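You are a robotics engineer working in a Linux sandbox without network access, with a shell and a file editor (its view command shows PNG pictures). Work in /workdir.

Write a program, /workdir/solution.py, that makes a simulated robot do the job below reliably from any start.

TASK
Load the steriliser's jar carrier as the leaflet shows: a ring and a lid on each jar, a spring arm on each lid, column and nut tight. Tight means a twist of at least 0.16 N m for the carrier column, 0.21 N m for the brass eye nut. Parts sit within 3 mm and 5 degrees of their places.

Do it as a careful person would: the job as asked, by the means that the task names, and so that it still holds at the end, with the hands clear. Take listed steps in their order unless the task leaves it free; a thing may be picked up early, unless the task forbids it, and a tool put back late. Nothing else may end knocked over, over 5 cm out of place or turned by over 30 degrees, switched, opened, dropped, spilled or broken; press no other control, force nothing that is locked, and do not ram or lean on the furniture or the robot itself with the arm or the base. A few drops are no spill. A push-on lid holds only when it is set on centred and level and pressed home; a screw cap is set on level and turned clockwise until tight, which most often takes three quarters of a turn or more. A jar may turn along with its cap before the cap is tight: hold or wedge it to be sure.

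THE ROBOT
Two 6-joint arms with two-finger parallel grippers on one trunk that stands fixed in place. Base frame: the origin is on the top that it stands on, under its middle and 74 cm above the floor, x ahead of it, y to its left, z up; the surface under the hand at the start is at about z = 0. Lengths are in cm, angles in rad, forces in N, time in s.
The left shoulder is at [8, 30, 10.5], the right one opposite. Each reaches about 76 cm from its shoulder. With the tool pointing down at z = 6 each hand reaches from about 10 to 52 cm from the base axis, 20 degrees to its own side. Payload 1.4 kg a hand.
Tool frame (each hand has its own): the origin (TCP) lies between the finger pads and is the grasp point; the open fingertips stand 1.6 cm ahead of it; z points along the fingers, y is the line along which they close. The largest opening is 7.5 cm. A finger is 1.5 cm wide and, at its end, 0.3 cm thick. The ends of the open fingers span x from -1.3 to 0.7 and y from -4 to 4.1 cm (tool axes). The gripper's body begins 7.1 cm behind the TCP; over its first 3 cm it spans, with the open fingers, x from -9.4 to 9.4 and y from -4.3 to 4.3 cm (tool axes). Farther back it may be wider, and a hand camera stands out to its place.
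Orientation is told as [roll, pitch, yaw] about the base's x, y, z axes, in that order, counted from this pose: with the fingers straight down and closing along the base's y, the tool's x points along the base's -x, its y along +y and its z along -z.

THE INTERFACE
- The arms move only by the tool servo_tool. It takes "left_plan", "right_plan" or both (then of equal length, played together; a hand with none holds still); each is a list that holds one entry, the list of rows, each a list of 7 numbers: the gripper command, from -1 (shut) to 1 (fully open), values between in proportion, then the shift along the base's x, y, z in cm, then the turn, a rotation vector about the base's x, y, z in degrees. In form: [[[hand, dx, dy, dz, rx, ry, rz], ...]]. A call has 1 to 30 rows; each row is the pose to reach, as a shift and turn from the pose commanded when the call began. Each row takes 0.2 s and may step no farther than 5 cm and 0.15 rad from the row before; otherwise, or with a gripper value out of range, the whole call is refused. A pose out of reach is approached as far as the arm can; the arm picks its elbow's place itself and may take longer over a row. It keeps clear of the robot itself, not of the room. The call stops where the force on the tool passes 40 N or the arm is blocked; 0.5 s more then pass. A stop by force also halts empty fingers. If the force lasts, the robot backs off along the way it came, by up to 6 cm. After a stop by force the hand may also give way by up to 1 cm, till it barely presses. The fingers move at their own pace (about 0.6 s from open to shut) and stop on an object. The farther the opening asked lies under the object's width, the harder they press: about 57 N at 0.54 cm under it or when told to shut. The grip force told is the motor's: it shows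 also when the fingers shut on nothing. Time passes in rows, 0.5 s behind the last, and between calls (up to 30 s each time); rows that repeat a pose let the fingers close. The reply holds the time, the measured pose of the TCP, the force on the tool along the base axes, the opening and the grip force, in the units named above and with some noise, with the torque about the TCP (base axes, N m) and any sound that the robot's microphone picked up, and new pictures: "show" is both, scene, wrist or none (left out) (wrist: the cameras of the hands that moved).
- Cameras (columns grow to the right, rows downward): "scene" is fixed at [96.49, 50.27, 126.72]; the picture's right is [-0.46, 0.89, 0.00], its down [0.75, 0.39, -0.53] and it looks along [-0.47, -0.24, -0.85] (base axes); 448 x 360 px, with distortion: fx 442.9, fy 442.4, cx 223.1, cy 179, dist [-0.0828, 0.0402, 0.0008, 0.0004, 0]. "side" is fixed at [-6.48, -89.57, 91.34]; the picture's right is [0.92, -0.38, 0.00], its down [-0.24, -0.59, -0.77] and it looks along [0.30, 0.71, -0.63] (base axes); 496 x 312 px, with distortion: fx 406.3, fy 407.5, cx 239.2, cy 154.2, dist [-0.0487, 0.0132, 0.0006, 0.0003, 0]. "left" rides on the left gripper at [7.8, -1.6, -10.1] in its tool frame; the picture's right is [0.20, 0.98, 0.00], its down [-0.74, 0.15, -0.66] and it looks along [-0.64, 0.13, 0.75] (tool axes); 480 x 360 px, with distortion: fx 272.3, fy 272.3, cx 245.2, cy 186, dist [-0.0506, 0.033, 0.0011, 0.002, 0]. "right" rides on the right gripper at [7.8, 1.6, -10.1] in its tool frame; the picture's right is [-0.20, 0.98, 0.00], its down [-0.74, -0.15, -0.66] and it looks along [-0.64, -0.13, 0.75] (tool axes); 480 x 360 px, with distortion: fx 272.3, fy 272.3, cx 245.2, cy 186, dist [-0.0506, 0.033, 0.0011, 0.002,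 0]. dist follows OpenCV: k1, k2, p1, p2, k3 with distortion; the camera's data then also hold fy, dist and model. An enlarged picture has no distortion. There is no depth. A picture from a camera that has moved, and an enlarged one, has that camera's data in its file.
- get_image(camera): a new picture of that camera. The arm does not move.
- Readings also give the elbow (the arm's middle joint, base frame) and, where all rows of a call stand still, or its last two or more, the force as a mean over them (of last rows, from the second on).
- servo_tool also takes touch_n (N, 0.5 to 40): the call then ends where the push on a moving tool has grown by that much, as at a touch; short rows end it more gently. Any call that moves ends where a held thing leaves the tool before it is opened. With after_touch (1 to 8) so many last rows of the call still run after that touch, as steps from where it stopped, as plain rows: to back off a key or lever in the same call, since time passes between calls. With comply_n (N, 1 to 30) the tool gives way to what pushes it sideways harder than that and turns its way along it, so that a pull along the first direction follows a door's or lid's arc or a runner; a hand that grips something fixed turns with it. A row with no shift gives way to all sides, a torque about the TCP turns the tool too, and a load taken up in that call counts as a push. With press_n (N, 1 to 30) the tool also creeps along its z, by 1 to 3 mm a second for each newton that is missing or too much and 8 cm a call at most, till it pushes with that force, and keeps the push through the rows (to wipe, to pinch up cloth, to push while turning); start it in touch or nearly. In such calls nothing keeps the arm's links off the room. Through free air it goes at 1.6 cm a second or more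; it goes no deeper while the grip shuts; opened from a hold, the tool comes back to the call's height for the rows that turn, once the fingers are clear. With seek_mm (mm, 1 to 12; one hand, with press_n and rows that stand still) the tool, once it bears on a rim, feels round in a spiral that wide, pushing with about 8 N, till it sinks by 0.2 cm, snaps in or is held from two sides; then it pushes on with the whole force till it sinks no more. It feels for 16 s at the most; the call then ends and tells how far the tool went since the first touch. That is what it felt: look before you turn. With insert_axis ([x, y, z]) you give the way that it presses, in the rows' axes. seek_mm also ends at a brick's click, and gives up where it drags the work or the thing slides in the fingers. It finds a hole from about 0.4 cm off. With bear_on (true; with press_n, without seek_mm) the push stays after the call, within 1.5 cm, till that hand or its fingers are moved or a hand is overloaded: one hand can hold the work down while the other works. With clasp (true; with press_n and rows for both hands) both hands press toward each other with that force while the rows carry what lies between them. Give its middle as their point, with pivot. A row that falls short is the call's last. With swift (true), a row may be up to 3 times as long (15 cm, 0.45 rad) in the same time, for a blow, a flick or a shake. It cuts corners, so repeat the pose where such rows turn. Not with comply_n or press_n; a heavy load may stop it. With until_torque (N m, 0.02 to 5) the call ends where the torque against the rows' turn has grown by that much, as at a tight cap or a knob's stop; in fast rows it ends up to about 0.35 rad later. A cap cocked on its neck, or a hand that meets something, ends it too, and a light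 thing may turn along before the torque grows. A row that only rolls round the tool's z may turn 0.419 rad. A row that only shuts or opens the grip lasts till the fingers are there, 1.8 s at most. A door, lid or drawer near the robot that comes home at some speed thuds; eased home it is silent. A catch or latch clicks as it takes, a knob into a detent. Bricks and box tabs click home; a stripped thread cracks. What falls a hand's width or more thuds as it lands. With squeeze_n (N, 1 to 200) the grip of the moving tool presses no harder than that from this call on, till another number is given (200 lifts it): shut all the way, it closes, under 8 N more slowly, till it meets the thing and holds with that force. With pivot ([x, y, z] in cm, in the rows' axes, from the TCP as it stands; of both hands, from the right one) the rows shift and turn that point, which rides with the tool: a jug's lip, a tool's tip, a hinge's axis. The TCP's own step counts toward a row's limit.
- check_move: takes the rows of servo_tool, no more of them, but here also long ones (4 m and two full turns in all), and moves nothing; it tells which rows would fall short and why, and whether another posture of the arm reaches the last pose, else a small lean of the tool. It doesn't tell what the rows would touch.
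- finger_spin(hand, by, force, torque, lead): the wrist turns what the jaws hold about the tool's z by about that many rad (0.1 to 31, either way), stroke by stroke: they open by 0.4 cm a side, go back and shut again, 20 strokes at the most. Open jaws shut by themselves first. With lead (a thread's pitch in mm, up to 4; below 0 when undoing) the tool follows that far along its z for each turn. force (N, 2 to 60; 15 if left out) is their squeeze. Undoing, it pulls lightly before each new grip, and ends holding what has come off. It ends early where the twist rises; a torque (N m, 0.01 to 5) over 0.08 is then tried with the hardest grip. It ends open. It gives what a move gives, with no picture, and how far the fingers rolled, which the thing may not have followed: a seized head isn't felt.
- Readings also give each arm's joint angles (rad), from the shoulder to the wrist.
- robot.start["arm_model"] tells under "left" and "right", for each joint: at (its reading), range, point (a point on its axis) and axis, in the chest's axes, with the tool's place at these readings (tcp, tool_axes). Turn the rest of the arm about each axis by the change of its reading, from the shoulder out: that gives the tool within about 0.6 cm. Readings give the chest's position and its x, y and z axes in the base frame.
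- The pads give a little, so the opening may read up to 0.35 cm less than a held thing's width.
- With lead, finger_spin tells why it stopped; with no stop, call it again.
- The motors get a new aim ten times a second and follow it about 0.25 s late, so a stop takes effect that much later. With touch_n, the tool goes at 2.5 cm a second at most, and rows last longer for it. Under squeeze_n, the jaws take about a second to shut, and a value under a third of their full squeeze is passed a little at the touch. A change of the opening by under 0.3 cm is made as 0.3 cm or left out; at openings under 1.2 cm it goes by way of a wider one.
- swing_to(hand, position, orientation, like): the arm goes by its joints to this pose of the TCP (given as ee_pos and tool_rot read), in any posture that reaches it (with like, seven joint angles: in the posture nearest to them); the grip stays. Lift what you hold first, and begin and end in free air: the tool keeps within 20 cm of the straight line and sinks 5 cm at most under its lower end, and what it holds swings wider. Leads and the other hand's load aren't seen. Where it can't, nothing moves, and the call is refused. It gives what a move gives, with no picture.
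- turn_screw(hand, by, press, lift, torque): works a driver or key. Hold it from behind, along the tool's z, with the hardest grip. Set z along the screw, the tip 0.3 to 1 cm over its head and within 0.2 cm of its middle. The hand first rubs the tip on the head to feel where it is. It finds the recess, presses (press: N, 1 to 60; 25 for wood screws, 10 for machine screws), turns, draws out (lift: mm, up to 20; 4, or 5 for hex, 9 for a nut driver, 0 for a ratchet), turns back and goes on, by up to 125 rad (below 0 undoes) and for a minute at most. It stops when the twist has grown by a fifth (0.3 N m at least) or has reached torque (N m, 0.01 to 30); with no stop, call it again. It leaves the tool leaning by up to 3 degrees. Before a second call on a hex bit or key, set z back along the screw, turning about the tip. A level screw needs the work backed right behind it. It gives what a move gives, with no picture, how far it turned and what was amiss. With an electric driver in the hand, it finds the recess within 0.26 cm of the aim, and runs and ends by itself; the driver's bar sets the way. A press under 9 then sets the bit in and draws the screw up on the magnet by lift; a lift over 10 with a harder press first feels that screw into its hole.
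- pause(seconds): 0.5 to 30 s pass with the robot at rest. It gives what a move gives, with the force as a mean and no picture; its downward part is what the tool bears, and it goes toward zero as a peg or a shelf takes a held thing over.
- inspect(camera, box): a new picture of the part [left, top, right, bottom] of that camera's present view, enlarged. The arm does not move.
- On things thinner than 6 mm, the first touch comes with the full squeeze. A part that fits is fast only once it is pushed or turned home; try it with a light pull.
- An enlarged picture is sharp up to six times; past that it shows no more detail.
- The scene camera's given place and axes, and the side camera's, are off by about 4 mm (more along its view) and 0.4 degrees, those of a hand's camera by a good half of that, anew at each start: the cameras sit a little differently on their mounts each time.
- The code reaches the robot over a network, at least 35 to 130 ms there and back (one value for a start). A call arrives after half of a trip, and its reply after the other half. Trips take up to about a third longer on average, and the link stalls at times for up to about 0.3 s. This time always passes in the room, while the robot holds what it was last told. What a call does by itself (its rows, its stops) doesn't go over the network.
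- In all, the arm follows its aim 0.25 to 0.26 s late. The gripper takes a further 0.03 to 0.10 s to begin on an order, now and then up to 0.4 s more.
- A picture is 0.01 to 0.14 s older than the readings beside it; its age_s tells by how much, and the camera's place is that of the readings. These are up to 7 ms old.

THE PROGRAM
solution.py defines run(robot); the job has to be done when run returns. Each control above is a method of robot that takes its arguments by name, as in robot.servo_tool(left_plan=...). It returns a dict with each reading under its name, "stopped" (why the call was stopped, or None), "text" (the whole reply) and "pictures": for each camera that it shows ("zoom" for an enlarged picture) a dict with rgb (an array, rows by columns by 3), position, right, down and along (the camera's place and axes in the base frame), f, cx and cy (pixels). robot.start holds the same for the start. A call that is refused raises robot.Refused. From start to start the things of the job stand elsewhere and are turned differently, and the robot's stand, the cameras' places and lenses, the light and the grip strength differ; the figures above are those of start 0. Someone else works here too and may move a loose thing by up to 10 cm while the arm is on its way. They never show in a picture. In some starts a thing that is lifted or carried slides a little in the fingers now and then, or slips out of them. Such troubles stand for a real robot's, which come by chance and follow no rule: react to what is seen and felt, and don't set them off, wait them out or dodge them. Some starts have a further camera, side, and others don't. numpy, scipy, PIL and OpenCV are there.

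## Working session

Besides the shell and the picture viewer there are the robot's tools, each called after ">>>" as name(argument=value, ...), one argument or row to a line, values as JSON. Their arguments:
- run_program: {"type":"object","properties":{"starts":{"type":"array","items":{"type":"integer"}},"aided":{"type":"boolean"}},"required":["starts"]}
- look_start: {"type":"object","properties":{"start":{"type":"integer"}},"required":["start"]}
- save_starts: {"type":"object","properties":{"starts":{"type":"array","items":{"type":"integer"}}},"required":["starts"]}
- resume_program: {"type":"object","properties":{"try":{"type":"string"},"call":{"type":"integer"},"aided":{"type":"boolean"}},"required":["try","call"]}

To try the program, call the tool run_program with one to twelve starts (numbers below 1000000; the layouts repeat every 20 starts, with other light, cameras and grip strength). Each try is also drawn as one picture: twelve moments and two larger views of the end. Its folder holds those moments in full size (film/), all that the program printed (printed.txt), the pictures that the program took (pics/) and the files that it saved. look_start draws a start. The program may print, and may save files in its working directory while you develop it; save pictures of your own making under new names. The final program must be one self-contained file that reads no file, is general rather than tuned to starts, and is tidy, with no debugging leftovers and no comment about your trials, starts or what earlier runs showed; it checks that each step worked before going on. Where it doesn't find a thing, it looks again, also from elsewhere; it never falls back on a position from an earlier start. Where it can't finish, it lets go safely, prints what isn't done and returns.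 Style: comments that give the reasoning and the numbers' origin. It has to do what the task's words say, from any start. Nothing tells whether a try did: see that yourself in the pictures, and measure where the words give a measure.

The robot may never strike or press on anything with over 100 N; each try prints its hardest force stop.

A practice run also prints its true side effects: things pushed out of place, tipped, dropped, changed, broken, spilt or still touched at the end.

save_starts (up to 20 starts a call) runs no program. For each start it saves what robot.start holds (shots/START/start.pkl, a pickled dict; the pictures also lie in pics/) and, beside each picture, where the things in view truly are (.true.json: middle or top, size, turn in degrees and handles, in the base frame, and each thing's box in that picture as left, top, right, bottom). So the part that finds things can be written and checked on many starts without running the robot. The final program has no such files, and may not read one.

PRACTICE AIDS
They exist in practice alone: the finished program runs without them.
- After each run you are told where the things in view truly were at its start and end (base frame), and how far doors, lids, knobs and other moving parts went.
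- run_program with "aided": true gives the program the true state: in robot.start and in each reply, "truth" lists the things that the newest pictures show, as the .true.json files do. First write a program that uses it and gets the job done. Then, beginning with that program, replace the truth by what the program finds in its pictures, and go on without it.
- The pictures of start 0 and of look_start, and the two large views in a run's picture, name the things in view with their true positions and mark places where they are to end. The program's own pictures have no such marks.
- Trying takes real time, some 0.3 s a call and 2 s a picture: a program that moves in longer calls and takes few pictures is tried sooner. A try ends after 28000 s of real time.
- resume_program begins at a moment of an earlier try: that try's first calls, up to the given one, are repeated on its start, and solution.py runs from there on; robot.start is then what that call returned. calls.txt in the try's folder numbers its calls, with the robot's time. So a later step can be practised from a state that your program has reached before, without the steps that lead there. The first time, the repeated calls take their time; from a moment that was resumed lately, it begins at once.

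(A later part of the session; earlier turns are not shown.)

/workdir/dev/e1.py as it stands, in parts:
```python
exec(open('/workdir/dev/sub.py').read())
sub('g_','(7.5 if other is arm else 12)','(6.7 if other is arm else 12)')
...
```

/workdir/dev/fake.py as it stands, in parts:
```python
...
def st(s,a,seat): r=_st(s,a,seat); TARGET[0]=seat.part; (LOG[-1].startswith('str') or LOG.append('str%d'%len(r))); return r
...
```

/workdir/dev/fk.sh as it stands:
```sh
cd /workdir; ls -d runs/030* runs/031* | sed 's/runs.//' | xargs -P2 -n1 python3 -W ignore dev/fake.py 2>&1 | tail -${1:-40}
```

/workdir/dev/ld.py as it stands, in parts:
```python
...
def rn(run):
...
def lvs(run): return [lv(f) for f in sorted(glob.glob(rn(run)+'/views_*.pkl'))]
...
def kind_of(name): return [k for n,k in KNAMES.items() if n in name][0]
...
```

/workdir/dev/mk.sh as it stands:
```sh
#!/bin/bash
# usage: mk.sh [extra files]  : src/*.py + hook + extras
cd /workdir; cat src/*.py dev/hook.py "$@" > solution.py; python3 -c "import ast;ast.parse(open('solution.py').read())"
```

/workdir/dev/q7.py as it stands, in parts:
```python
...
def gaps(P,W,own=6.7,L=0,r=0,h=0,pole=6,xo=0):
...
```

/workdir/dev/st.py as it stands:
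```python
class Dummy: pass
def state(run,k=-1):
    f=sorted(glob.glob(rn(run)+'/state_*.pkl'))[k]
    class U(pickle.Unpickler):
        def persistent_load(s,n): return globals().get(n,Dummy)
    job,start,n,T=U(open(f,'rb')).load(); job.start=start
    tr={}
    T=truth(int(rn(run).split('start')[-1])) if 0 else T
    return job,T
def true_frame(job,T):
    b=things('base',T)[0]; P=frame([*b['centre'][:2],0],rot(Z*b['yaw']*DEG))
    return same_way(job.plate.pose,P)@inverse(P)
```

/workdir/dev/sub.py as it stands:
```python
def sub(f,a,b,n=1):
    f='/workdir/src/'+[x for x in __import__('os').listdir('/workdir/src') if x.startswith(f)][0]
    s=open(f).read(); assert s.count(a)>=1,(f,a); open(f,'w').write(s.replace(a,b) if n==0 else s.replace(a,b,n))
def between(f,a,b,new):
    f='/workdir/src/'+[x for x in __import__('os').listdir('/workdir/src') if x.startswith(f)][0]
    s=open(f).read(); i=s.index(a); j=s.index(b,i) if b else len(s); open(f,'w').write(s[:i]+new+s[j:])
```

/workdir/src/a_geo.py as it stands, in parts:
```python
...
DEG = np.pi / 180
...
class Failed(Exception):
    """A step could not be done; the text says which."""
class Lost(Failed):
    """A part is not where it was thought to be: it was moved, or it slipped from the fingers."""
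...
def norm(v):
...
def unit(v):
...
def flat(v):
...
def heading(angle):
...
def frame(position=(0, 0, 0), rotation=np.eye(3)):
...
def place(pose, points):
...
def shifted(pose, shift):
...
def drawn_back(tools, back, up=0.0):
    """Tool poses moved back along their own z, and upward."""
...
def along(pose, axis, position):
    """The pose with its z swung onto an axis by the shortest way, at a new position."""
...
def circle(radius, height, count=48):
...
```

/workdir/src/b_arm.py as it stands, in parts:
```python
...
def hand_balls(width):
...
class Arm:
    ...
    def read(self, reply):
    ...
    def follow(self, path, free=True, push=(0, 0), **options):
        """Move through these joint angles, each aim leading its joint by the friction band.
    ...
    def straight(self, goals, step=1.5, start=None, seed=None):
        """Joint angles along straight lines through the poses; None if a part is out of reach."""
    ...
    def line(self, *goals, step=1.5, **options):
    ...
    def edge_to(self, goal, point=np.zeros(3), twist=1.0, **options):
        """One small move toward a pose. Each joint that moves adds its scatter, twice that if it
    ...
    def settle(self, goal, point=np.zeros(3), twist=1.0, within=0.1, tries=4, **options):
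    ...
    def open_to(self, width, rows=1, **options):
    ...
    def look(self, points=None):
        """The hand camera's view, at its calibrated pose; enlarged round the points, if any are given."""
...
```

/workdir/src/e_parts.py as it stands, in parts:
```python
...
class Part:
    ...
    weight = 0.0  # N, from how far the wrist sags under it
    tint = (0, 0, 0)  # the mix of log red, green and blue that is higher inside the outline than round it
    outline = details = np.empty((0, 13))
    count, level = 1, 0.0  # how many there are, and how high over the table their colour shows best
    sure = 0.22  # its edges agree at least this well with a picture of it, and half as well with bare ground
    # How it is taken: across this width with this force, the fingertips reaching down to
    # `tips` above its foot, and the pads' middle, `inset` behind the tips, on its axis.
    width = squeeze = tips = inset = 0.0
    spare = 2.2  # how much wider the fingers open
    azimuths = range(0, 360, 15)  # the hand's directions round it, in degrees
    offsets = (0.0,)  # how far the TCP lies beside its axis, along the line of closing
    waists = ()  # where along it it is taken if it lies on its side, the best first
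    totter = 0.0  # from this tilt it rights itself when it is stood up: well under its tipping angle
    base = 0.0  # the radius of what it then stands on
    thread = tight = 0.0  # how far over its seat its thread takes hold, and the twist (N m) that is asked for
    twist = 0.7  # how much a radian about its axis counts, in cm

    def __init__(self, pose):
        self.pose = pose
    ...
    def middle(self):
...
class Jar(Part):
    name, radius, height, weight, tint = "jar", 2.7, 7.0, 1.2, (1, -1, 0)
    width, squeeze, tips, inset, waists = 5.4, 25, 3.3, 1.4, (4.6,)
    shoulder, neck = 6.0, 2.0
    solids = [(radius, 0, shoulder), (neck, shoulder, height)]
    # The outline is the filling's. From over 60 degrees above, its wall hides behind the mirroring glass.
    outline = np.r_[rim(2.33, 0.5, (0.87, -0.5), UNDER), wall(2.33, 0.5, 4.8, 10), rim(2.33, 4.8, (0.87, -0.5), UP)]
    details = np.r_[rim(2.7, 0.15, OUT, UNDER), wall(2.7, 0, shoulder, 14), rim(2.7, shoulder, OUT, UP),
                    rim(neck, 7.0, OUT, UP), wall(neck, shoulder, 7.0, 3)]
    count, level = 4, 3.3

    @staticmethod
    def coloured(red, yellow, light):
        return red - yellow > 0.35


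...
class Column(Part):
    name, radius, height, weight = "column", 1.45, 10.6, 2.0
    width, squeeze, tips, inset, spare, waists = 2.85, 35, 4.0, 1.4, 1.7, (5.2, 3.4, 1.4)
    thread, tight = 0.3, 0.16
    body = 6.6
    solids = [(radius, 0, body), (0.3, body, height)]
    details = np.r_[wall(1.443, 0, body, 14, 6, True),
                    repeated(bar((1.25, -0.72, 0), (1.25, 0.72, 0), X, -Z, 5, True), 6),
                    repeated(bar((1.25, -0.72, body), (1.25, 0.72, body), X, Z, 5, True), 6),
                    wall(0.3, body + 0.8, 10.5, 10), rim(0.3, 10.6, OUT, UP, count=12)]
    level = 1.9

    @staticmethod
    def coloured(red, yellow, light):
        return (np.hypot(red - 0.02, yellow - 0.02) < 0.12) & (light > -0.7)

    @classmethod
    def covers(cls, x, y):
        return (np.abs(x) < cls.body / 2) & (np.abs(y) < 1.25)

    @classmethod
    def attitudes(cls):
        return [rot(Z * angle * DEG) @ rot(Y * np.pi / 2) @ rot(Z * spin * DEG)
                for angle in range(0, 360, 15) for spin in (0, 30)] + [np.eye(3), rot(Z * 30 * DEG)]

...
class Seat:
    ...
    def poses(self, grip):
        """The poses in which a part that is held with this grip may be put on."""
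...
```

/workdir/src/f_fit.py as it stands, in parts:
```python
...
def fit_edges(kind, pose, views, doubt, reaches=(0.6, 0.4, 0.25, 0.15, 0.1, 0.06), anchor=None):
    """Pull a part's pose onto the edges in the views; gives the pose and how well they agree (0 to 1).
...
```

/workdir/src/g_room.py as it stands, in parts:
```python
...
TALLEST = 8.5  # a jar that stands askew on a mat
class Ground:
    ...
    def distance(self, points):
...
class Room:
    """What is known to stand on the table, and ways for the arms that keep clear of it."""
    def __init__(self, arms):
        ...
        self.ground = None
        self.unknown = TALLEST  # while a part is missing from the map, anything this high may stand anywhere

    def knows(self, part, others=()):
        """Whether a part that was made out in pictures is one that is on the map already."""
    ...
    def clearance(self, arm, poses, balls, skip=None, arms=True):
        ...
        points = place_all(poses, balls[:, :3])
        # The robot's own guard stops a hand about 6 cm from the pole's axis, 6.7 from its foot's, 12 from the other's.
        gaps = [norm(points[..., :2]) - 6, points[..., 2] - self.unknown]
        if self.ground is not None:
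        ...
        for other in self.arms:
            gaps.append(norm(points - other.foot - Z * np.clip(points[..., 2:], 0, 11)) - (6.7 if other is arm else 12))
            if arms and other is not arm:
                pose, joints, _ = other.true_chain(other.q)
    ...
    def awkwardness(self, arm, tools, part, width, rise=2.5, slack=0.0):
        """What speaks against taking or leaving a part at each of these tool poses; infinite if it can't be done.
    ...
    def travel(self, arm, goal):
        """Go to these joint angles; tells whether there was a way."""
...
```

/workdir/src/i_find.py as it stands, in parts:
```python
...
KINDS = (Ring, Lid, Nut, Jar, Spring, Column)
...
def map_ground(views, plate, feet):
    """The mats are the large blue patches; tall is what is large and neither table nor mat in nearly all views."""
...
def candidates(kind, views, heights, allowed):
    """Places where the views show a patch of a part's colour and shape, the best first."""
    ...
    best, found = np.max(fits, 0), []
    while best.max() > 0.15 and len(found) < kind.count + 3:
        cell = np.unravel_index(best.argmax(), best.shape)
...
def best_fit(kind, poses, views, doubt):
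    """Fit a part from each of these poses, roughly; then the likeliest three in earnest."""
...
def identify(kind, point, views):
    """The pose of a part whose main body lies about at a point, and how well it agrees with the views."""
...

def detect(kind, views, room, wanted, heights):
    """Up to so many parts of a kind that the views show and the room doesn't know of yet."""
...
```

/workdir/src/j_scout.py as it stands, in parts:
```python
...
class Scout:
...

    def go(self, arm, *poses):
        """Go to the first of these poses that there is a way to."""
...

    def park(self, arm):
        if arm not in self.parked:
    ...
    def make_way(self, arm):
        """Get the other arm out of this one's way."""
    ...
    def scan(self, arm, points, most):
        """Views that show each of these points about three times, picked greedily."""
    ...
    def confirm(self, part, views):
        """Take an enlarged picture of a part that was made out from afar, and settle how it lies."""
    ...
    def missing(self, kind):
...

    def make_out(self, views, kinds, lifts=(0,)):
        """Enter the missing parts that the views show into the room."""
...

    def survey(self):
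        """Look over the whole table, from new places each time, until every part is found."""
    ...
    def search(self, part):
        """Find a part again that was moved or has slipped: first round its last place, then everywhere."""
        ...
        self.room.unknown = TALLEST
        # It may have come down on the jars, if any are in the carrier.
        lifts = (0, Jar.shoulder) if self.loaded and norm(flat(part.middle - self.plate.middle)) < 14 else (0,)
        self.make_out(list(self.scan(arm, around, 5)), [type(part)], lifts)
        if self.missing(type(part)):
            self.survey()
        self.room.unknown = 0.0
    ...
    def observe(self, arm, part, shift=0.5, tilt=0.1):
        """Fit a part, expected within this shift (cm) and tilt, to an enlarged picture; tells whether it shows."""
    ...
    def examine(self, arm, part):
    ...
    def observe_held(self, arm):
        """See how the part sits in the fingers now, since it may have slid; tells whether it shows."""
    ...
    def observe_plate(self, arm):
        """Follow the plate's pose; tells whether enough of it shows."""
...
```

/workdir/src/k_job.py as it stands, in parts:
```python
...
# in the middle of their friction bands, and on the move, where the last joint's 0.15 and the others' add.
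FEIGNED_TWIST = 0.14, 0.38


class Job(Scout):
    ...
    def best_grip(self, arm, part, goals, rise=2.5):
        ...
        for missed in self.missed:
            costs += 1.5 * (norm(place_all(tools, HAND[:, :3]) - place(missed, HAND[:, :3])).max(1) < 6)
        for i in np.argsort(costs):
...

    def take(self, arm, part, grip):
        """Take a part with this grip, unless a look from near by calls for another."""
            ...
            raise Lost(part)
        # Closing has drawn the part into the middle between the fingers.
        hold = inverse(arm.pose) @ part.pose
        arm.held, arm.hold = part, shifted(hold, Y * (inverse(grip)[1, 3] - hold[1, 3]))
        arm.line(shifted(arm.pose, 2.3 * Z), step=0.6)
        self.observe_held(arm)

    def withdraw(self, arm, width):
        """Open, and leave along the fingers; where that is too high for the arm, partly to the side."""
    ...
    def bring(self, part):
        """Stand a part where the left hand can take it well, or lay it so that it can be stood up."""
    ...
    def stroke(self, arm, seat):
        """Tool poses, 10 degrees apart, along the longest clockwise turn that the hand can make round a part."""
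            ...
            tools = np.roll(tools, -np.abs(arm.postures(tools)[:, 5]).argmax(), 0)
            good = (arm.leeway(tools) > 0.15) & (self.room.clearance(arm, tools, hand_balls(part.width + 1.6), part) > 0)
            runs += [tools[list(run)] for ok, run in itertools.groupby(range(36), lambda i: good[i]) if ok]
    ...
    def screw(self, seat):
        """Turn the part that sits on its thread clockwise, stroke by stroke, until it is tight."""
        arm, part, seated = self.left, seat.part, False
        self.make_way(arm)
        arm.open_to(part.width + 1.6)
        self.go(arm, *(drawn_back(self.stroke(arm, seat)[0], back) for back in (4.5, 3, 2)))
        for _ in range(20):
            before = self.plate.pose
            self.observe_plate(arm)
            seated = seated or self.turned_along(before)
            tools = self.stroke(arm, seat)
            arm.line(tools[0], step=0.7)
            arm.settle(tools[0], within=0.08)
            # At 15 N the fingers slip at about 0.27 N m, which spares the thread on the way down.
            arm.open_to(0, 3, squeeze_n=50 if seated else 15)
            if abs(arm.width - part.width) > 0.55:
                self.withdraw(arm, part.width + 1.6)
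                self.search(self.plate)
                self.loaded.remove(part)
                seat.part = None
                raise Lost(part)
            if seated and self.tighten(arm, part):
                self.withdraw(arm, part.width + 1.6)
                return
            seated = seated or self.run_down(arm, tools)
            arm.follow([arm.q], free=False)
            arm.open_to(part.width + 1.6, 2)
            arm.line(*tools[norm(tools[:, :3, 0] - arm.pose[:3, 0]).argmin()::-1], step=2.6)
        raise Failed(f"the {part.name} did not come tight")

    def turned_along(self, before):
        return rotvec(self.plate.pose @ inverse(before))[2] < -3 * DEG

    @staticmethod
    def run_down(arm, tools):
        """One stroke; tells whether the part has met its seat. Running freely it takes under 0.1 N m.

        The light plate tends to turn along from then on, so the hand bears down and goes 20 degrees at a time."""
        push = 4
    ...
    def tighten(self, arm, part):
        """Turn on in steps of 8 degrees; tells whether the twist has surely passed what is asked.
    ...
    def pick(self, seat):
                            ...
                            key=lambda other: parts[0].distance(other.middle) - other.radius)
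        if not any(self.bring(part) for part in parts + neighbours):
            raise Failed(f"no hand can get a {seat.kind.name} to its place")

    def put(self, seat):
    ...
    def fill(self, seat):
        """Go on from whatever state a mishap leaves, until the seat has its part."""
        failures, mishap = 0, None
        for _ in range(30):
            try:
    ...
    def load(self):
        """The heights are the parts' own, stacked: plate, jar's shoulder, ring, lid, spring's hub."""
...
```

```bash
cd /workdir; cp -r src bak/src5; cat > /tmp/ed.py <<'EOF'
exec(open('/workdir/dev/sub.py').read())
# guard
sub('g_','''        self.unknown = TALLEST  # while a part is missing from the map, anything this high may stand anywhere
''','''        self.unknown = TALLEST  # while a part is missing from the map, anything this high may stand anywhere
        self.daring = 0.0  # how much closer to its own foot than usual a hand may be planned
''')
sub('g_','''        # The robot's own guard stops a hand about 6 cm from the pole's axis, 6.7 from its foot's, 12 from the other's.
''','''        # The robot's own guard stops a hand about 6 cm from the pole's axis, 6.7 from its foot's, 12 from the other's,
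        # and 5.3 from the middle line of a foot plate, as check_move tells.
''')
sub('g_','''            gaps.append(norm(points - other.foot - Z * np.clip(points[..., 2:], 0, 11)) - (6.7 if other is arm else 12))
''','''            local = points - other.foot
            gaps += [norm(local - Z * np.clip(local[..., 2:], 0, 11)) - (6.7 - self.daring if other is arm else 12),
                     norm(local - Y * np.clip(local[..., 1:2], -8, 8) - 2 * Z) - 5.3 + self.daring]
''')
# detection
sub('e_','''    width, squeeze, tips, inset, spare, waists = 2.85, 35, 4.0, 1.4, 1.7, (5.2, 3.4, 1.4)
    thread, tight = 0.3, 0.16
''','''    width, squeeze, tips, inset, spare, waists = 2.85, 35, 4.0, 1.4, 1.7, (5.2, 3.4, 1.4)
    thread, tight, sure, clear = 0.3, 0.16, 0.45, 3.3
''')
sub('e_','''    shoulder, neck = 6.0, 2.0
''','''    shoulder, neck, clear = 6.0, 2.0, 3.3
''')
sub('e_','''    spare = 2.2  # how much wider the fingers open
''','''    spare = 2.2  # how much wider the fingers open
    clear = 2.0  # drawn back this far, they are not yet beside it
''')
sub('i_','len(found) < kind.count + 3','len(found) < kind.count + 7')
between('i_','def detect(',None,'''def detect(kind, views, room, heights, hints):
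    """The parts of a kind that the views may show and the room doesn't know of yet, the likeliest first."""
    ground = room.ground
    # The leaflet has pictures of the parts and a grey border, and the robot's own foot plates are grey.
    allowed = np.clip(1 + ground.to_tall / 2, 0, 1) * (ground.to_clear < 1)
    found = []
    for strength, point in candidates(kind, views, heights, allowed) + [(0.3, hint) for hint in hints]:
        if all(part.distance(point) > 0.3 or not isinstance(part, kind) for part in room.parts):
            pose, score = identify(kind, point, views)
            if score > 0.6 * kind.sure:
                found.append((score + strength / 2, kind(pose)))
    parts = []
    for _, part in sorted(found, key=lambda each: -each[0]):
        if not room.knows(part, parts):
            parts.append(part)
    return parts
''')
between('j_','    def make_out(','    def survey(','''    def make_out(self, views, kinds, lifts=(0,), hints=()):
        """Enter the missing parts that the views show into the room: the likeliest from left to right, then the rest."""
        found = [(max(rank + 1 - self.missing(kind), 0), -part.middle[1], part) for kind in kinds if self.missing(kind)
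                 for rank, part in enumerate(detect(kind, views, self.room, kind.level + np.array(lifts), hints))]
        for *_, part in sorted(found, key=lambda each: each[:2]):
            if self.missing(type(part)) and self.confirm(part, views) and not self.room.knows(part):
                self.room.parts.append(part)

''')
between('j_','        # It may have come down on the jars','        if self.missing(type(part)):\n            self.survey()','''        # It may have come down on the jars, if any are in the carrier; on the bare plate its colour hides the column.
        on_plate = norm(flat(part.middle - self.plate.middle)) < 14
        lifts = (0, Jar.shoulder) if on_plate and self.loaded else (0,)
        hints = [part.bulk]
        if on_plate and isinstance(part, Column):
            hints += list(flat(part.middle) + np.r_[[4.4 * Z], circle(2.5, 2.7, 6), circle(5, 2.7, 12)])
        self.make_out(list(self.scan(arm, around, 5)), [type(part)], lifts, hints)
''')
between('j_','    def go(self','    def park(','''    def gets_to(self, arm, *poses):
        """Go to the first of these poses that there is a way to, if any."""
        self.parked.discard(arm)
        return any(q is not None and self.room.travel(arm, q) for q in map(arm.posture, poses))

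    def go(self, arm, *poses):
        if not self.gets_to(arm, *poses):
            raise Failed(f"the {arm.side} arm finds no way to {poses[0][:3, 3].round()}")

''')
# take
between('k_','    def take(self','        # Closing has drawn','''    def approach(self, arm, part, tool):
        """Bring the open fingers round a part, looking on the way; tells whether they have got there.

        The robot's own guard may hold the hand back, or a finger may come down on something."""
        arm.line(tool(part.clear), step=1)
        arm.settle(tool(part.clear), within=0.2, tries=2)
        if norm(arm.tip - tool(part.clear)[:3, 3]) > 1:
            return False
        self.observe(arm, part, 0.2, 0.04)
        arm.line(tool(0.7), step=0.5)
        sink = 0.0
        for _ in range(4):
            # Friction holds a stretched arm up by some millimetres; aiming lower then presses with a few newtons at most.
            arm.edge_to(shifted(tool(0), -sink * Z), free=False)
            off = arm.tip - tool(0)[:3, 3]
            if not 0.13 < norm(off) < 1.5:
                break
            sink = np.clip(sink + 0.7 * (off[2] - 0.1), 0, 0.6)
        return norm(off) < 0.9

    def take(self, arm, part, grip):
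        """Take a part with this grip, unless a look from near by, or an obstacle, calls for another."""
        self.make_way(arm)
        opening, planned = part.width + part.spare, part.pose
        arm.open_to(opening)
        # A fit may spin a part about its axis, which is nothing to the fingers.
        tool = lambda back: drawn_back(along(planned, part.axis, part.pose[:3, 3]) @ grip, back)
        if not self.gets_to(arm, *(tool(back) for back in (6, 4.5, part.clear))):
            return self.missed.append(tool(0))
        self.examine(arm, part)
        if (between(part.axis, planned[:3, 2]) > 20 * DEG
                or np.isinf(self.room.awkwardness(arm, tool(0)[None], part, opening, slack=0.15)[0])):
            return
        if not self.approach(arm, part, tool):
            self.withdraw(arm, opening)
            return self.missed.append(tool(0))
        arm.open_to(0, 3, squeeze_n=part.squeeze)
        if abs(arm.width - part.width) > min(0.6, 0.45 * part.width):
            self.missed.append(tool(0))
            self.withdraw(arm, opening)
            raise Lost(part)
''')
sub('k_','costs += 1.5 * (norm(place_all','costs += 2 * (norm(place_all')
sub('k_','''        arm.line(shifted(arm.pose, 2.3 * Z), step=0.6)
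        self.observe_held(arm)
''','''        # At the end of its reach the arm can only lift a part by drawing it in as well.
        lifts = (shifted(arm.pose, 2.3 * Z + inward * unit(flat(arm.foot - arm.tip))) for inward in (0, 0.7, 1.5))
        arm.line(next((lift for lift in lifts if arm.straight([lift]) is not None), arm.pose), step=0.6)
        self.observe_held(arm)
''')
# screw
between('k_','        arm, part, seated = self.left, seat.part, False','    def turned_along','''        arm, part, seated = self.left, seat.part, False
        opening = part.width + WIDE
        self.make_way(arm)
        arm.open_to(opening)
        first = self.stroke(arm, seat)[0]
        self.go(arm, *(drawn_back(first, back) for back in (4.5, 3.3, 2)))
        arm.line(drawn_back(first, part.clear), step=0.5)
        arm.settle(drawn_back(first, part.clear), within=0.2, tries=2)
        for _ in range(20):
            before = self.plate.pose
            self.observe_plate(arm)
            seated = seated or self.turned_along(before)
            tools = self.stroke(arm, seat)
            arm.line(tools[0], step=0.5)
            if norm(arm.tip - tools[0][:3, 3]) > 1.5:
                self.withdraw(arm, opening)
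                raise Failed(f"the fingers did not get round the {part.name}")
            arm.settle(tools[0], within=0.08)
            # At 15 N the fingers slip at about 0.27 N m, which spares the thread on the way down.
            arm.open_to(0, 3, squeeze_n=50 if seated else 15)
            if abs(arm.width - part.width) > 0.55:
                self.withdraw(arm, opening)
                self.search(self.plate)
                self.loaded.remove(part)
                seat.part = None
                raise Lost(part)
            if seated and self.tighten(arm, part):
                self.withdraw(arm, opening)
                return
            seated = seated or self.run_down(arm, tools)
            arm.follow([arm.q], free=False)
            arm.open_to(opening, 2)
            arm.line(*tools[norm(tools[:, :3, 0] - arm.pose[:3, 0]).argmin()::-1], step=2.6)
        raise Failed(f"the {part.name} did not come tight")

''')
sub('k_','hand_balls(part.width + 1.6), part)','hand_balls(part.width + WIDE), part)')
sub('k_','''FEIGNED_TWIST = 0.14, 0.38
''','''FEIGNED_TWIST = 0.14, 0.38
WIDE = 3.0  # how much wider than a screwed part the fingers open: on their way back they stray by up to 1 cm
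''')
sub('k_','''        if not any(self.bring(part) for part in parts + neighbours):
''','''        if not any(self.bring(part) for part in parts + neighbours):
            self.room.daring += 0.7
''')
sub('k_','''        failures, mishap = 0, None
''','''        failures, mishap, self.missed, self.room.daring = 0, None, [], 0.0
''')
EOF
python3 /tmp/ed.py; cat dev/fake.py
```

```text
# kinematic check of the planning, without vision or physics
exec(open('/workdir/dev/b7.py').read().split('if __na'+'me__')[0])
import traceback
LOG=[]
def send(self,aims,**o):
    for a in aims: assert np.all(a>self.limits[0]-.03) and np.all(a<self.limits[1]+.03),a
    self.aim=aims[-1].copy(); self.q=self.aim-self.bias(self.aim); N[0]+=1; self.torque=np.array([0,0,.5*(N[0]%40>25)]); self.reply={"stopped":"torque"}
    w=(self.grip+1)/2*7.5; self.width=max(w,TARGET[0].width) if w==0 else w
    return True
N=[0]; TARGET=[None]
Arm.send=send; Arm.bias=lambda *a:0; Arm.learn_friction=lambda *a:None
Scout.observe=lambda s,a,p,*k:(TARGET.__setitem__(0,p),True)[1]
Scout.observe_seat=Scout.observe_plate=lambda *a:True
def wrap_(name,fmt):
    f=getattr(Job,name)
    def g(s,*a):
        t=time.time(); r=f(s,*a); LOG.append(fmt(r,*a)+('(%.0fs)'%(time.time()-t) if time.time()-t>8 else '')); return r
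    setattr(Job,name,g)
wrap_('take',lambda r,a,p,g:'%s%s%d%s'%(a.side[0].upper(),p.name[-3:],between(-g[:3,2],Z)/DEG,'' if a.held else '!'))
wrap_('set_down',lambda r,a,g:'v'); wrap_('lower',lambda r,a,s:'.' if r else 'FAIL'); wrap_('hook',lambda r,a,s:'.' if r else 'FAIL')
_st=Job.stroke
def st(s,a,seat): r=_st(s,a,seat); TARGET[0]=seat.part; (LOG[-1].startswith('str') or LOG.append('str%d'%len(r))); return r
Job.stroke=st
def fake(run):
    job,T,W,vs=setup(run); J=Job.__new__(Job); J.__dict__.update(job.__dict__); J.arms=J.left,J.right; J.loaded=[]; J.random=np.random.default_rng(0); J.parked=set(); J.missed=[]
    room=J.room=Room(J.arms); room.unknown=0; room.ground=map_ground(vs,job.plate,np.array([job.left.foot,job.right.foot])); room.parts=[job.plate]
    for k in KINDS_:
        ps=detect(k,vs,room,k.count,[k.level])
        for t in [t for t in T if kind_of(t['name']) is k]:
            c=place(W,np.array(t['centre'])); p=min(ps,key=lambda p:norm(p.middle-c)); R=p.pose[:3,:3]
            if t['tilt']<1 and k not in(Nut,Column): R=swing(p.axis,Z)@R
            if k is Nut: R=swing(p.axis,unit(flat(p.axis)))@R
            room.parts.append(k(frame(c-R[:,2]*k.height/2,R)))
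    LOG.clear(); t=time.time(); N[0]=0
    try: J.load(); res='OK'
    except Failed as e: res='FAILED %s'%e
    except Exception: traceback.print_exc(); res='CRASH'
    print(run[4:],res,'%d calls %.0fs'%(N[0],time.time()-t),' '.join(LOG),flush=True); return J
if __name__=='__main__':
    for run in sys.argv[1:]: fake(run)
```

```bash
cd /workdir; cat > /tmp/ed.py <<'EOF'
exec(open('/workdir/dev/sub.py').read())
sub('i_','np.clip(1 + ground.to_tall / 2, 0, 1) * (ground.to_clear < 1)','np.where(ground.to_tall > 0, 1, 0.6) * (ground.to_tall > -1.5) * (ground.to_clear < 1)')
EOF
python3 /tmp/ed.py; sed -i 's/detect(k,vs,room,k.count,\[k.level\])/detect(k,vs,room,[k.level],[])[:k.count]/' dev/b7.py dev/fake.py
cat > dev/b9.py <<'EOF'
exec(open('/workdir/dev/ld.py').read()); exec(open('/workdir/dev/st.py').read())
import time
def check(run):
    job,T=state(run,0); V=[v for v in lvs(run)[20:48]]; n0=int([l for l in open(rn(run)+'/log.txt') if 'SURVEY' in l][0].split()[1][1:])
    vs=[v for v in V if v.n>n0 and v.focal[0]<300][:20]; W=job.W
    T=[]
    for l in open(rn(run)+'/../../dev/none','a+'): pass
    import json
    T=json.load(open(glob.glob('/workdir/shots/%d/**/*scene.true.json'%(int(run[-2:])%20),recursive=True)[0])); T=T if isinstance(T,list) else T['things']
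    t0=time.time(); room=Room((job.left,job.right)); room.ground=map_ground(vs,job.plate,np.array([job.left.foot,job.right.foot])); room.parts=[job.plate]; room.unknown=0
    out=run[4:]
    for k in KINDS:
        ps=detect(k,vs,room,[k.level],[]); out+=' %s'%k.__name__[:3]
        cs=[place(W,np.array(t['centre'])) for t in T if kind_of(t['name']) is k]
        for i,p in enumerate(ps):
            d=min(norm(p.middle-c) for c in cs); out+=(' |' if i==k.count else '')+(' %.0f'%(10*d) if d<5 else ' X')
    print(out,'%.0fs'%(time.time()-t0),flush=True)
for run in sys.argv[1:]: check(run)
EOF
ls -d runs/034* runs/035* runs/037* | sed 's/runs.//' | xargs -P2 -n1 python3 -W ignore dev/b9.py 2>&1 | tail -40; rm -f dev/none
```

```text
start33 Rin 1 3 2 5 Lid 3 2 3 2 | 31 32 42 Nut 2 Jar 3 5 4 4 Spr 5 | 28 47 31 X 37 X Col 3 | X X X X X X X 17s
start32 Rin 1 1 2 3 Lid 5 3 3 3 | 37 42 Nut 12 Jar 4 3 2 8 Spr 5 | 42 34 44 43 X X X Col 3 | X X X X X X X 18s
start35 Rin 5 3 2 4 Lid 3 5 4 4 | 30 32 X Nut 6 Jar 4 7 2 2 Spr 3 | X 36 X 43 36 Col 1 | X X X X X X X 15s
start34 Rin 4 5 5 8 | 43 39 Lid 9 2 2 5 Nut 3 Jar 3 4 2 4 | 49 Spr 3 | 35 X X 35 40 X Col 4 | X X X X X X X 15s
start37 Rin 3 3 4 2 Lid 4 4 5 5 | 24 47 Nut 1 Jar 5 4 7 6 Spr 4 | 30 X 46 49 X 28 X Col 4 | X X X X X X X 16s
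start36 Rin 4 4 2 2 Lid 2 3 2 2 | 30 42 Nut 14 Jar 3 12 3 1 | 38 Spr 6 | 41 35 32 X X Col 3 | X X X X X X X 16s
start38 Rin 3 4 3 4 | 44 Lid 4 4 10 4 | 34 36 39 42 Nut 2 Jar 1 5 2 1 | 44 Spr 2 | 35 37 28 X 38 X Col 1 | X X X X X X X 15s
start39 Rin 3 3 2 1 Lid 4 4 2 8 | 31 43 25 Nut 6 Jar 3 6 4 2 Spr 3 | X 48 29 26 30 Col 2 | X X X X X X X 16s
start40 Rin 2 1 2 3 | 43 Lid 4 4 7 2 | 32 48 Nut 3 Jar 3 2 2 3 Spr 2 | 34 31 X 33 40 X X Col 3 | X X X X X X X 16s
start42 Rin 3 4 2 8 | 48 Lid 4 9 3 6 | 30 Nut 4 Jar 2 2 4 3 Spr 5 | X 35 46 33 28 X X Col 1 | X X X X X X X 16s
start43 Rin 2 2 3 3 Lid 9 3 2 7 | 28 Nut 8 Jar 2 7 3 5 | 38 Spr 9 | 50 X X 47 43 36 33 Col 3 | X X X X X X 18s
start44 Rin 4 6 8 5 | 45 43 Lid 7 5 5 5 | 36 21 X X X Nut 7 Jar 3 8 10 1 | 44 Spr 2 | 28 44 39 X 32 X Col 2 | X X X X X X X 19s
start41 Rin 4 4 6 4 Lid 10 5 2 2 | 30 X Nut 14 Jar 2 6 3 4 Spr 3 | 44 48 X 39 37 X Col 3 | X X X X X X X 19s
start45 Rin 11 3 1 5 | 41 Lid 11 7 5 5 | 33 38 Nut 7 Jar 3 3 5 9 Spr 2 | X X 39 45 X X Col 4 | X X X X X X X 19s
start46 Rin 4 1 4 4 | 46 Lid 10 3 4 2 | 36 26 30 Nut 3 Jar 5 3 2 12 | 45 Spr 7 | X X 45 X 37 X Col 2 | X X X X X X X 20s
start47 Rin 3 5 4 5 | 43 Lid 5 4 4 4 | 28 Nut 8 Jar 8 4 9 5 Spr 1 | 49 42 40 46 X X X Col 4 | X X X X X X 18s
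start50 Rin 2 2 4 5 Lid 7 2 4 4 | 37 Nut 7 Jar 4 3 11 8 Spr 4 | 42 31 37 X X 39 Col 3 | X X X X X X X 19s
start49 Rin 2 2 3 2 Lid 2 2 2 2 | 38 32 31 Nut 2 Jar 6 4 6 4 | 44 Spr 4 | 47 28 40 31 Col 2 | X X X X X X X 19s
start51 Rin 2 6 5 2 Lid 8 14 8 3 | 29 36 Nut 11 Jar 2 6 3 10 Spr 14 | X 29 X 39 X Col 4 | X X 8 X X X X 17s
start60 Rin 2 5 7 2 Lid 3 9 3 5 | 24 49 Nut 8 Jar 5 3 1 5 Spr 1 | 32 37 38 X Col 3 | X X X X X X X 18s
start62 Rin 5 2 2 4 Lid 10 5 4 8 | 30 36 41 Nut 7 Jar 2 6 2 2 Spr 5 | 39 X X 37 31 X Col 2 | X X X X X X X 17s
start63 Rin 2 2 2 3 | 48 Lid 3 12 3 4 | 39 46 Nut 7 Jar 6 6 4 3 | 42 40 Spr 2 | 26 X X 44 36 Col 1 | X X X X X X X 18s
```

```bash
cd /workdir; cat > dev/b10.py <<'EOF'
exec(open('/workdir/dev/ld.py').read()); exec(open('/workdir/dev/st.py').read())
import re
KN={k.name:k for k in KINDS}
def check(run):
    V={v.n:v for v in lvs(run)[20:60]}; L=open(rn(run)+'/log.txt').read().split('FILL 1 ')[0].split('\n'); n0=int([l for l in L if 'SURVEY' in l][0].split()[1][1:])
    vs=[v for v in V.values() if v.n>n0 and v.focal[0]<300][:20]; out=[]; rng=np.random.default_rng(0)
    for l in L:
        m=re.search(r'v(\d+) +confirm ([a-z ]+?) (True|False) [\d.]+ \[([^\]]*)\].*err \[([^\]]*)\]',l)
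        if not m or int(m.group(1)) not in V: continue
        k=KN[m.group(2)]; v=V[int(m.group(1))]; c=np.array(m.group(4).split(),float); e=np.array(m.group(5).split(),float)
        if k is Ring and rng.random()<.7: continue
        for true in (1,0):
            if true and norm(e)>2: continue
            p=c if true or norm(e)>2 else c+heading(rng.uniform(0,7))*rng.uniform(3,4.5)
            pose,s=identify(k,p,vs+[v]); s2=fit_edges(k,pose,[v],[.3]*3+[.05]*3)[1]
            out.append((k.name,norm(k(pose).middle-c+e)<1.6,s,s2))
    pickle.dump(out,open('/tmp/sc_%s.pkl'%run,'wb'))
for run in sys.argv[1:]: check(run)
EOF
ls -d runs/034* runs/035* runs/037* | sed 's/runs.//' | xargs -P2 -n1 python3 -W ignore dev/b10.py 2>&1 | tail; python3 - <<'EOF'
import glob,pickle,numpy as np
D=sum((pickle.load(open(f,'rb')) for f in glob.glob('/tmp/sc_*.pkl')),[])
for n in sorted(set(d[0] for d in D)):
    for t in (1,0):
        a=np.array([d[2:] for d in D if d[0]==n and d[1]==t]); 
        if len(a): print(n,t,len(a),'multi',np.percentile(a[:,0],[0,5,50,95,100]).round(2),'single',np.percentile(a[:,1],[0,5,50,95,100]).round(2))
EOF
```

```text
column 1 10 multi [0.25 0.28 0.37 0.5  0.5 ] single [0.17 0.23 0.42 0.5  0.51]
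column 0 33 multi [0.14 0.17 0.33 0.42 0.45] single [0.05 0.12 0.29 0.42 0.43]
eye nut 1 20 multi [0.34 0.34 0.47 0.62 0.63] single [0.37 0.4  0.47 0.56 0.57]
eye nut 0 24 multi [0.06 0.07 0.15 0.28 0.42] single [0.   0.01 0.06 0.24 0.51]
jar 1 88 multi [0.35 0.41 0.48 0.53 0.57] single [0.25 0.32 0.48 0.54 0.55]
jar 0 88 multi [0.09 0.12 0.2  0.36 0.44] single [0.05 0.08 0.13 0.21 0.26]
lid 1 88 multi [0.3  0.32 0.37 0.44 0.47] single [0.25 0.33 0.37 0.42 0.43]
lid 0 88 multi [0.05 0.06 0.12 0.27 0.3 ] single [0.02 0.03 0.05 0.11 0.16]
ring 1 24 multi [0.75 0.82 0.86 0.88 0.88] single [0.86 0.86 0.88 0.88 0.88]
ring 0 24 multi [0.11 0.17 0.24 0.3  0.31] single [0.   0.01 0.12 0.19 0.22]
spring 1 22 multi [0.41 0.41 0.5  0.58 0.65] single [0.35 0.36 0.48 0.65 0.67]
spring 0 22 multi [0.13 0.13 0.16 0.21 0.22] single [0.05 0.05 0.09 0.13 0.14]
```

```bash
cd /workdir; cat > /tmp/ed.py <<'EOF'
exec(open('/workdir/dev/sub.py').read())
between('j_','''        part.pose, score = identify(type(part), part.bulk, views + [arm.look''','''    def missing(''','''        view = arm.look(part.surround)
        pose, _ = identify(type(part), part.bulk, views + [view])
        part.pose, score = fit_edges(type(part), pose, [view], [0.3] * 3 + [0.05] * 3)
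        return score > 0.9 * part.sure

''')
between('i_','''    return max(fits, key=lambda fit: fit[1] * (0.7''','''def detect(''','''    pose, score = max(fits, key=lambda fit: fit[1] * (0.7 if kind is Jar and kind(fit[0]).lies else 1))
    # The column's long edges also fit when it is taken to lie some way along itself.
    return (best_fit(kind, [pose @ frame(Z * slide) for slide in (0, -1.2, 1.2, -2.4, 2.4)], views, doubt)
            if kind is Column else (pose, score))


''')
EOF
python3 /tmp/ed.py; sed -i "s/if k is Ring and rng.random()<.7: continue/if k is not Column: continue/" dev/b10.py; rm /tmp/sc_*; ls -d runs/034* runs/035* runs/037* | sed 's/runs.//' | xargs -P2 -n1 python3 -W ignore dev/b10.py 2>&1 | tail; python3 - <<'EOF'
import glob,pickle,numpy as np
D=sum((pickle.load(open(f,'rb')) for f in glob.glob('/tmp/sc_*.pkl')),[])
for n in sorted(set(d[0] for d in D)):
    for t in (1,0):
        a=np.array([d[2:] for d in D if d[0]==n and d[1]==t]); 
        if len(a): print(n,t,len(a),'multi',np.sort(a[:,0]).round(2),'single',np.sort(a[:,1]).round(2))
EOF
bash dev/fk.sh
```

```text
column 1 23 multi [0.26 0.28 0.3  0.55 0.57 0.62 0.63 0.63 0.64 0.64 0.66 0.67 0.67 0.69
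 0.69 0.69 0.7  0.71 0.72 0.74 0.74 0.74 0.74] single [0.19 0.2  0.21 0.63 0.66 0.66 0.66 0.67 0.69 0.69 0.69 0.7  0.7  0.7
 0.7  0.71 0.71 0.72 0.72 0.72 0.75 0.8  0.82]
column 0 20 multi [0.18 0.19 0.2  0.24 0.25 0.25 0.25 0.26 0.29 0.29 0.29 0.3  0.3  0.31
 0.31 0.34 0.37 0.42 0.5  0.68] single [0.1  0.12 0.12 0.12 0.13 0.15 0.16 0.16 0.17 0.18 0.19 0.2  0.25 0.32
 0.33 0.37 0.45 0.53 0.56 0.69]
start21 OK 359 calls 11s Lumn59 v Lumn0 . str18 Ljar0 . Ljar10 . Ljar0 . Ljar0 . Ling0 . Ling0 . Ling0 . Ling20 . Llid10 . Llid29 . Llid20 . Llid29 . Ling10 . Rnut55 v Lnut10 . str18
start20 OK 370 calls 17s Lumn55 v Lumn0 . str18 Ljar0 . Ljar0 . Ljar0 . Ljar20 . Ling0 . Ling0 . Ling20 . Ling29 . Llid40 . Llid29 . Rlid29 v Llid10 . Rlid20 v Llid10 . Ling10 . Lnut45 v Lnut10 . str18
start23 OK 359 calls 13s Lumn59 v Lumn0 . str18 Ljar0 . Ljar0 . Ljar0 . Ljar20 . Ling0 . Ling0 . Ling0 . Ling20 . Llid0 . Llid10 . Llid29 . Llid40 . Ling0 . Lnut40 v Lnut10 . str18
start26 OK 359 calls 15s Lumn59 v Lumn0 . str18 Ljar10 . Ljar0 . Ljar10 . Ljar20 . Ling0 . Ling0 . Ling20 . Ling40 . Llid29 . Llid29 . Llid40 . Rlid0 v Llid10 . Ling10 . Rnut45 v Lnut10 . str18
start22 OK 399 calls 13s Lumn90 v Lumn50 v Lumn0 . str18 Ljar0 . Ljar0 . Ljar10 . Ljar40 . Ling0 . Ling0 . Ling0 . Ling20 . Llid20 . Llid20 . Llid29 . Rlid0 v Llid0 . Ling10 . Rnut50 v Lnut10 . str18
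start24 OK 368 calls 12s Lumn90 v Lumn50 v Lumn0 . str18 Ljar0 . Ljar0 . Ljar20 . Ljar29 . Ling0 . Ling0 . Ling0 . Ling0 . Llid0 . Llid10 . Llid20 . Llid20 . Ling10 . Rnut55 v Lnut10 . str18
start25 OK 359 calls 12s Lumn55 v Lumn0 . str18 Ljar0 . Ljar0 . Ljar29 . Ljar29 . Ling0 . Ling0 . Ling0 . Ling10 . Llid10 . Llid0 . Llid20 . Llid29 . Ling10 . Rnut45 v Lnut10 . str18
start27 OK 399 calls 17s Lumn105 v Lumn45 v Lumn0 . str18 Ljar0 . Ljar0 . Ljar20 . Ljar20 . Ling0 . Ling0 . Ling0 . Ling20 . Llid10 . Llid10 . Llid29 . Rlid29 v Llid0 . Ling10 . Rnut45 v Lnut0 . str18
start28 OK 359 calls 12s Lumn59 v Lumn0 . str18 Ljar0 . Ljar0 . Ljar10 . Ljar29 . Ling0 . Ling0 . Ling0 . Ling0 . Llid0 . Llid29 . Llid20 . Llid40 . Ling0 . Lnut45 v Lnut10 . str18
start29 OK 368 calls 11s Lumn90 v Lumn50 v Lumn0 . str18 Ljar0 . Ljar0 . Ljar0 . Ljar20 . Ling10 . Ling20 . Ling20 . Ling40 . Llid29 . Llid29 . Llid40 . Llid40 . Ling10 . Rnut45 v Lnut10 . str18
start30 OK 359 calls 12s Lumn59 v Lumn0 . str18 Ljar0 . Ljar0 . Ljar0 . Ljar20 . Ling0 . Ling0 . Ling0 . Ling20 . Llid10 . Llid10 . Llid20 . Llid29 . Ling0 . Lnut45 v Lnut10 . str18
start31 OK 359 calls 13s Lumn59 v Lumn0 . str18 Ljar0 . Ljar0 . Ljar10 . Ljar20 . Ling0 . Ling0 . Ling20 . Ling40 . Llid20 . Llid29 . Llid40 . Rlid0 v Llid10 . Ling10 . Rnut59 v Lnut0 . str18
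```

```bash
cd /workdir; diff -r bak/src5 src | grep -c '^[<>]'; sed -n '/def approach/,/def withdraw/p' src/k_job.py; sed -n '/def confirm/,/def survey/p' src/j_scout.py; bash dev/mk.sh dev/trace.py; python3 -m pyflakes solution.py 2>/dev/null | head
```

```text
150
    def approach(self, arm, part, tool):
        """Bring the open fingers round a part, looking on the way; tells whether they have got there.

        The robot's own guard may hold the hand back, or a finger may come down on something."""
        arm.line(tool(part.clear), step=1)
        arm.settle(tool(part.clear), within=0.2, tries=2)
        if norm(arm.tip - tool(part.clear)[:3, 3]) > 1:
            return False
        self.observe(arm, part, 0.2, 0.04)
        arm.line(tool(0.7), step=0.5)
        sink = 0.0
        for _ in range(4):
            # Friction holds a stretched arm up by some millimetres; aiming lower then presses with a few newtons at most.
            arm.edge_to(shifted(tool(0), -sink * Z), free=False)
            off = arm.tip - tool(0)[:3, 3]
            if not 0.13 < norm(off) < 1.5:
                break
            sink = np.clip(sink + 0.7 * (off[2] - 0.1), 0, 0.6)
        return norm(off) < 0.9

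    def take(self, arm, part, grip):
        """Take a part with this grip, unless a look from near by, or an obstacle, calls for another."""
        self.make_way(arm)
        opening, planned = part.width + part.spare, part.pose
        arm.open_to(opening)
        # A fit may spin a part about its axis, which is nothing to the fingers.
        tool = lambda back: drawn_back(along(planned, part.axis, part.pose[:3, 3]) @ grip, back)
        if not self.gets_to(arm, *(tool(back) for back in (6, 4.5, part.clear))):
            return self.missed.append(tool(0))
        self.examine(arm, part)
        if (between(part.axis, planned[:3, 2]) > 20 * DEG
                or np.isinf(self.room.awkwardness(arm, tool(0)[None], part, opening, slack=0.15)[0])):
            return
        if not self.approach(arm, part, tool):
            self.withdraw(arm, opening)
            return self.missed.append(tool(0))
        arm.open_to(0, 3, squeeze_n=part.squeeze)
        if abs(arm.width - part.width) > min(0.6, 0.45 * part.width):
            self.missed.append(tool(0))
            self.withdraw(arm, opening)
            raise Lost(part)
        # Closing has drawn the part into the middle between the fingers.
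        hold = inverse(arm.pose) @ part.pose
        arm.held, arm.hold = part, shifted(hold, Y * (inverse(grip)[1, 3] - hold[1, 3]))
        # At the end of its reach the arm can only lift a part by drawing it in as well.
        lifts = (shifted(arm.pose, 2.3 * Z + inward * unit(flat(arm.foot - arm.tip))) for inward in (0, 0.7, 1.5))
        arm.line(next((lift for lift in lifts if arm.straight([lift]) is not None), arm.pose), step=0.6)
        self.observe_held(arm)

    def withdraw(self, arm, width):
    def confirm(self, part, views):
        """Take an enlarged picture of a part that was made out from afar, and settle how it lies."""
        arm = self.nearest_arm(part.middle)
        self.look_down(arm, part)
        view = arm.look(part.surround)
        pose, _ = identify(type(part), part.bulk, views + [view])
        part.pose, score = fit_edges(type(part), pose, [view], [0.3] * 3 + [0.05] * 3)
        return score > 0.9 * part.sure

    def missing(self, kind):
        return kind.count - sum(isinstance(part, kind) for part in self.room.parts)

    def make_out(self, views, kinds, lifts=(0,), hints=()):
        """Enter the missing parts that the views show into the room: the likeliest from left to right, then the rest."""
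        found = [(max(rank + 1 - self.missing(kind), 0), -part.middle[1], part) for kind in kinds if self.missing(kind)
                 for rank, part in enumerate(detect(kind, views, self.room, kind.level + np.array(lifts), hints))]
        for *_, part in sorted(found, key=lambda each: each[:2]):
            if self.missing(type(part)) and self.confirm(part, views) and not self.room.knows(part):
                self.room.parts.append(part)

    def survey(self):
```

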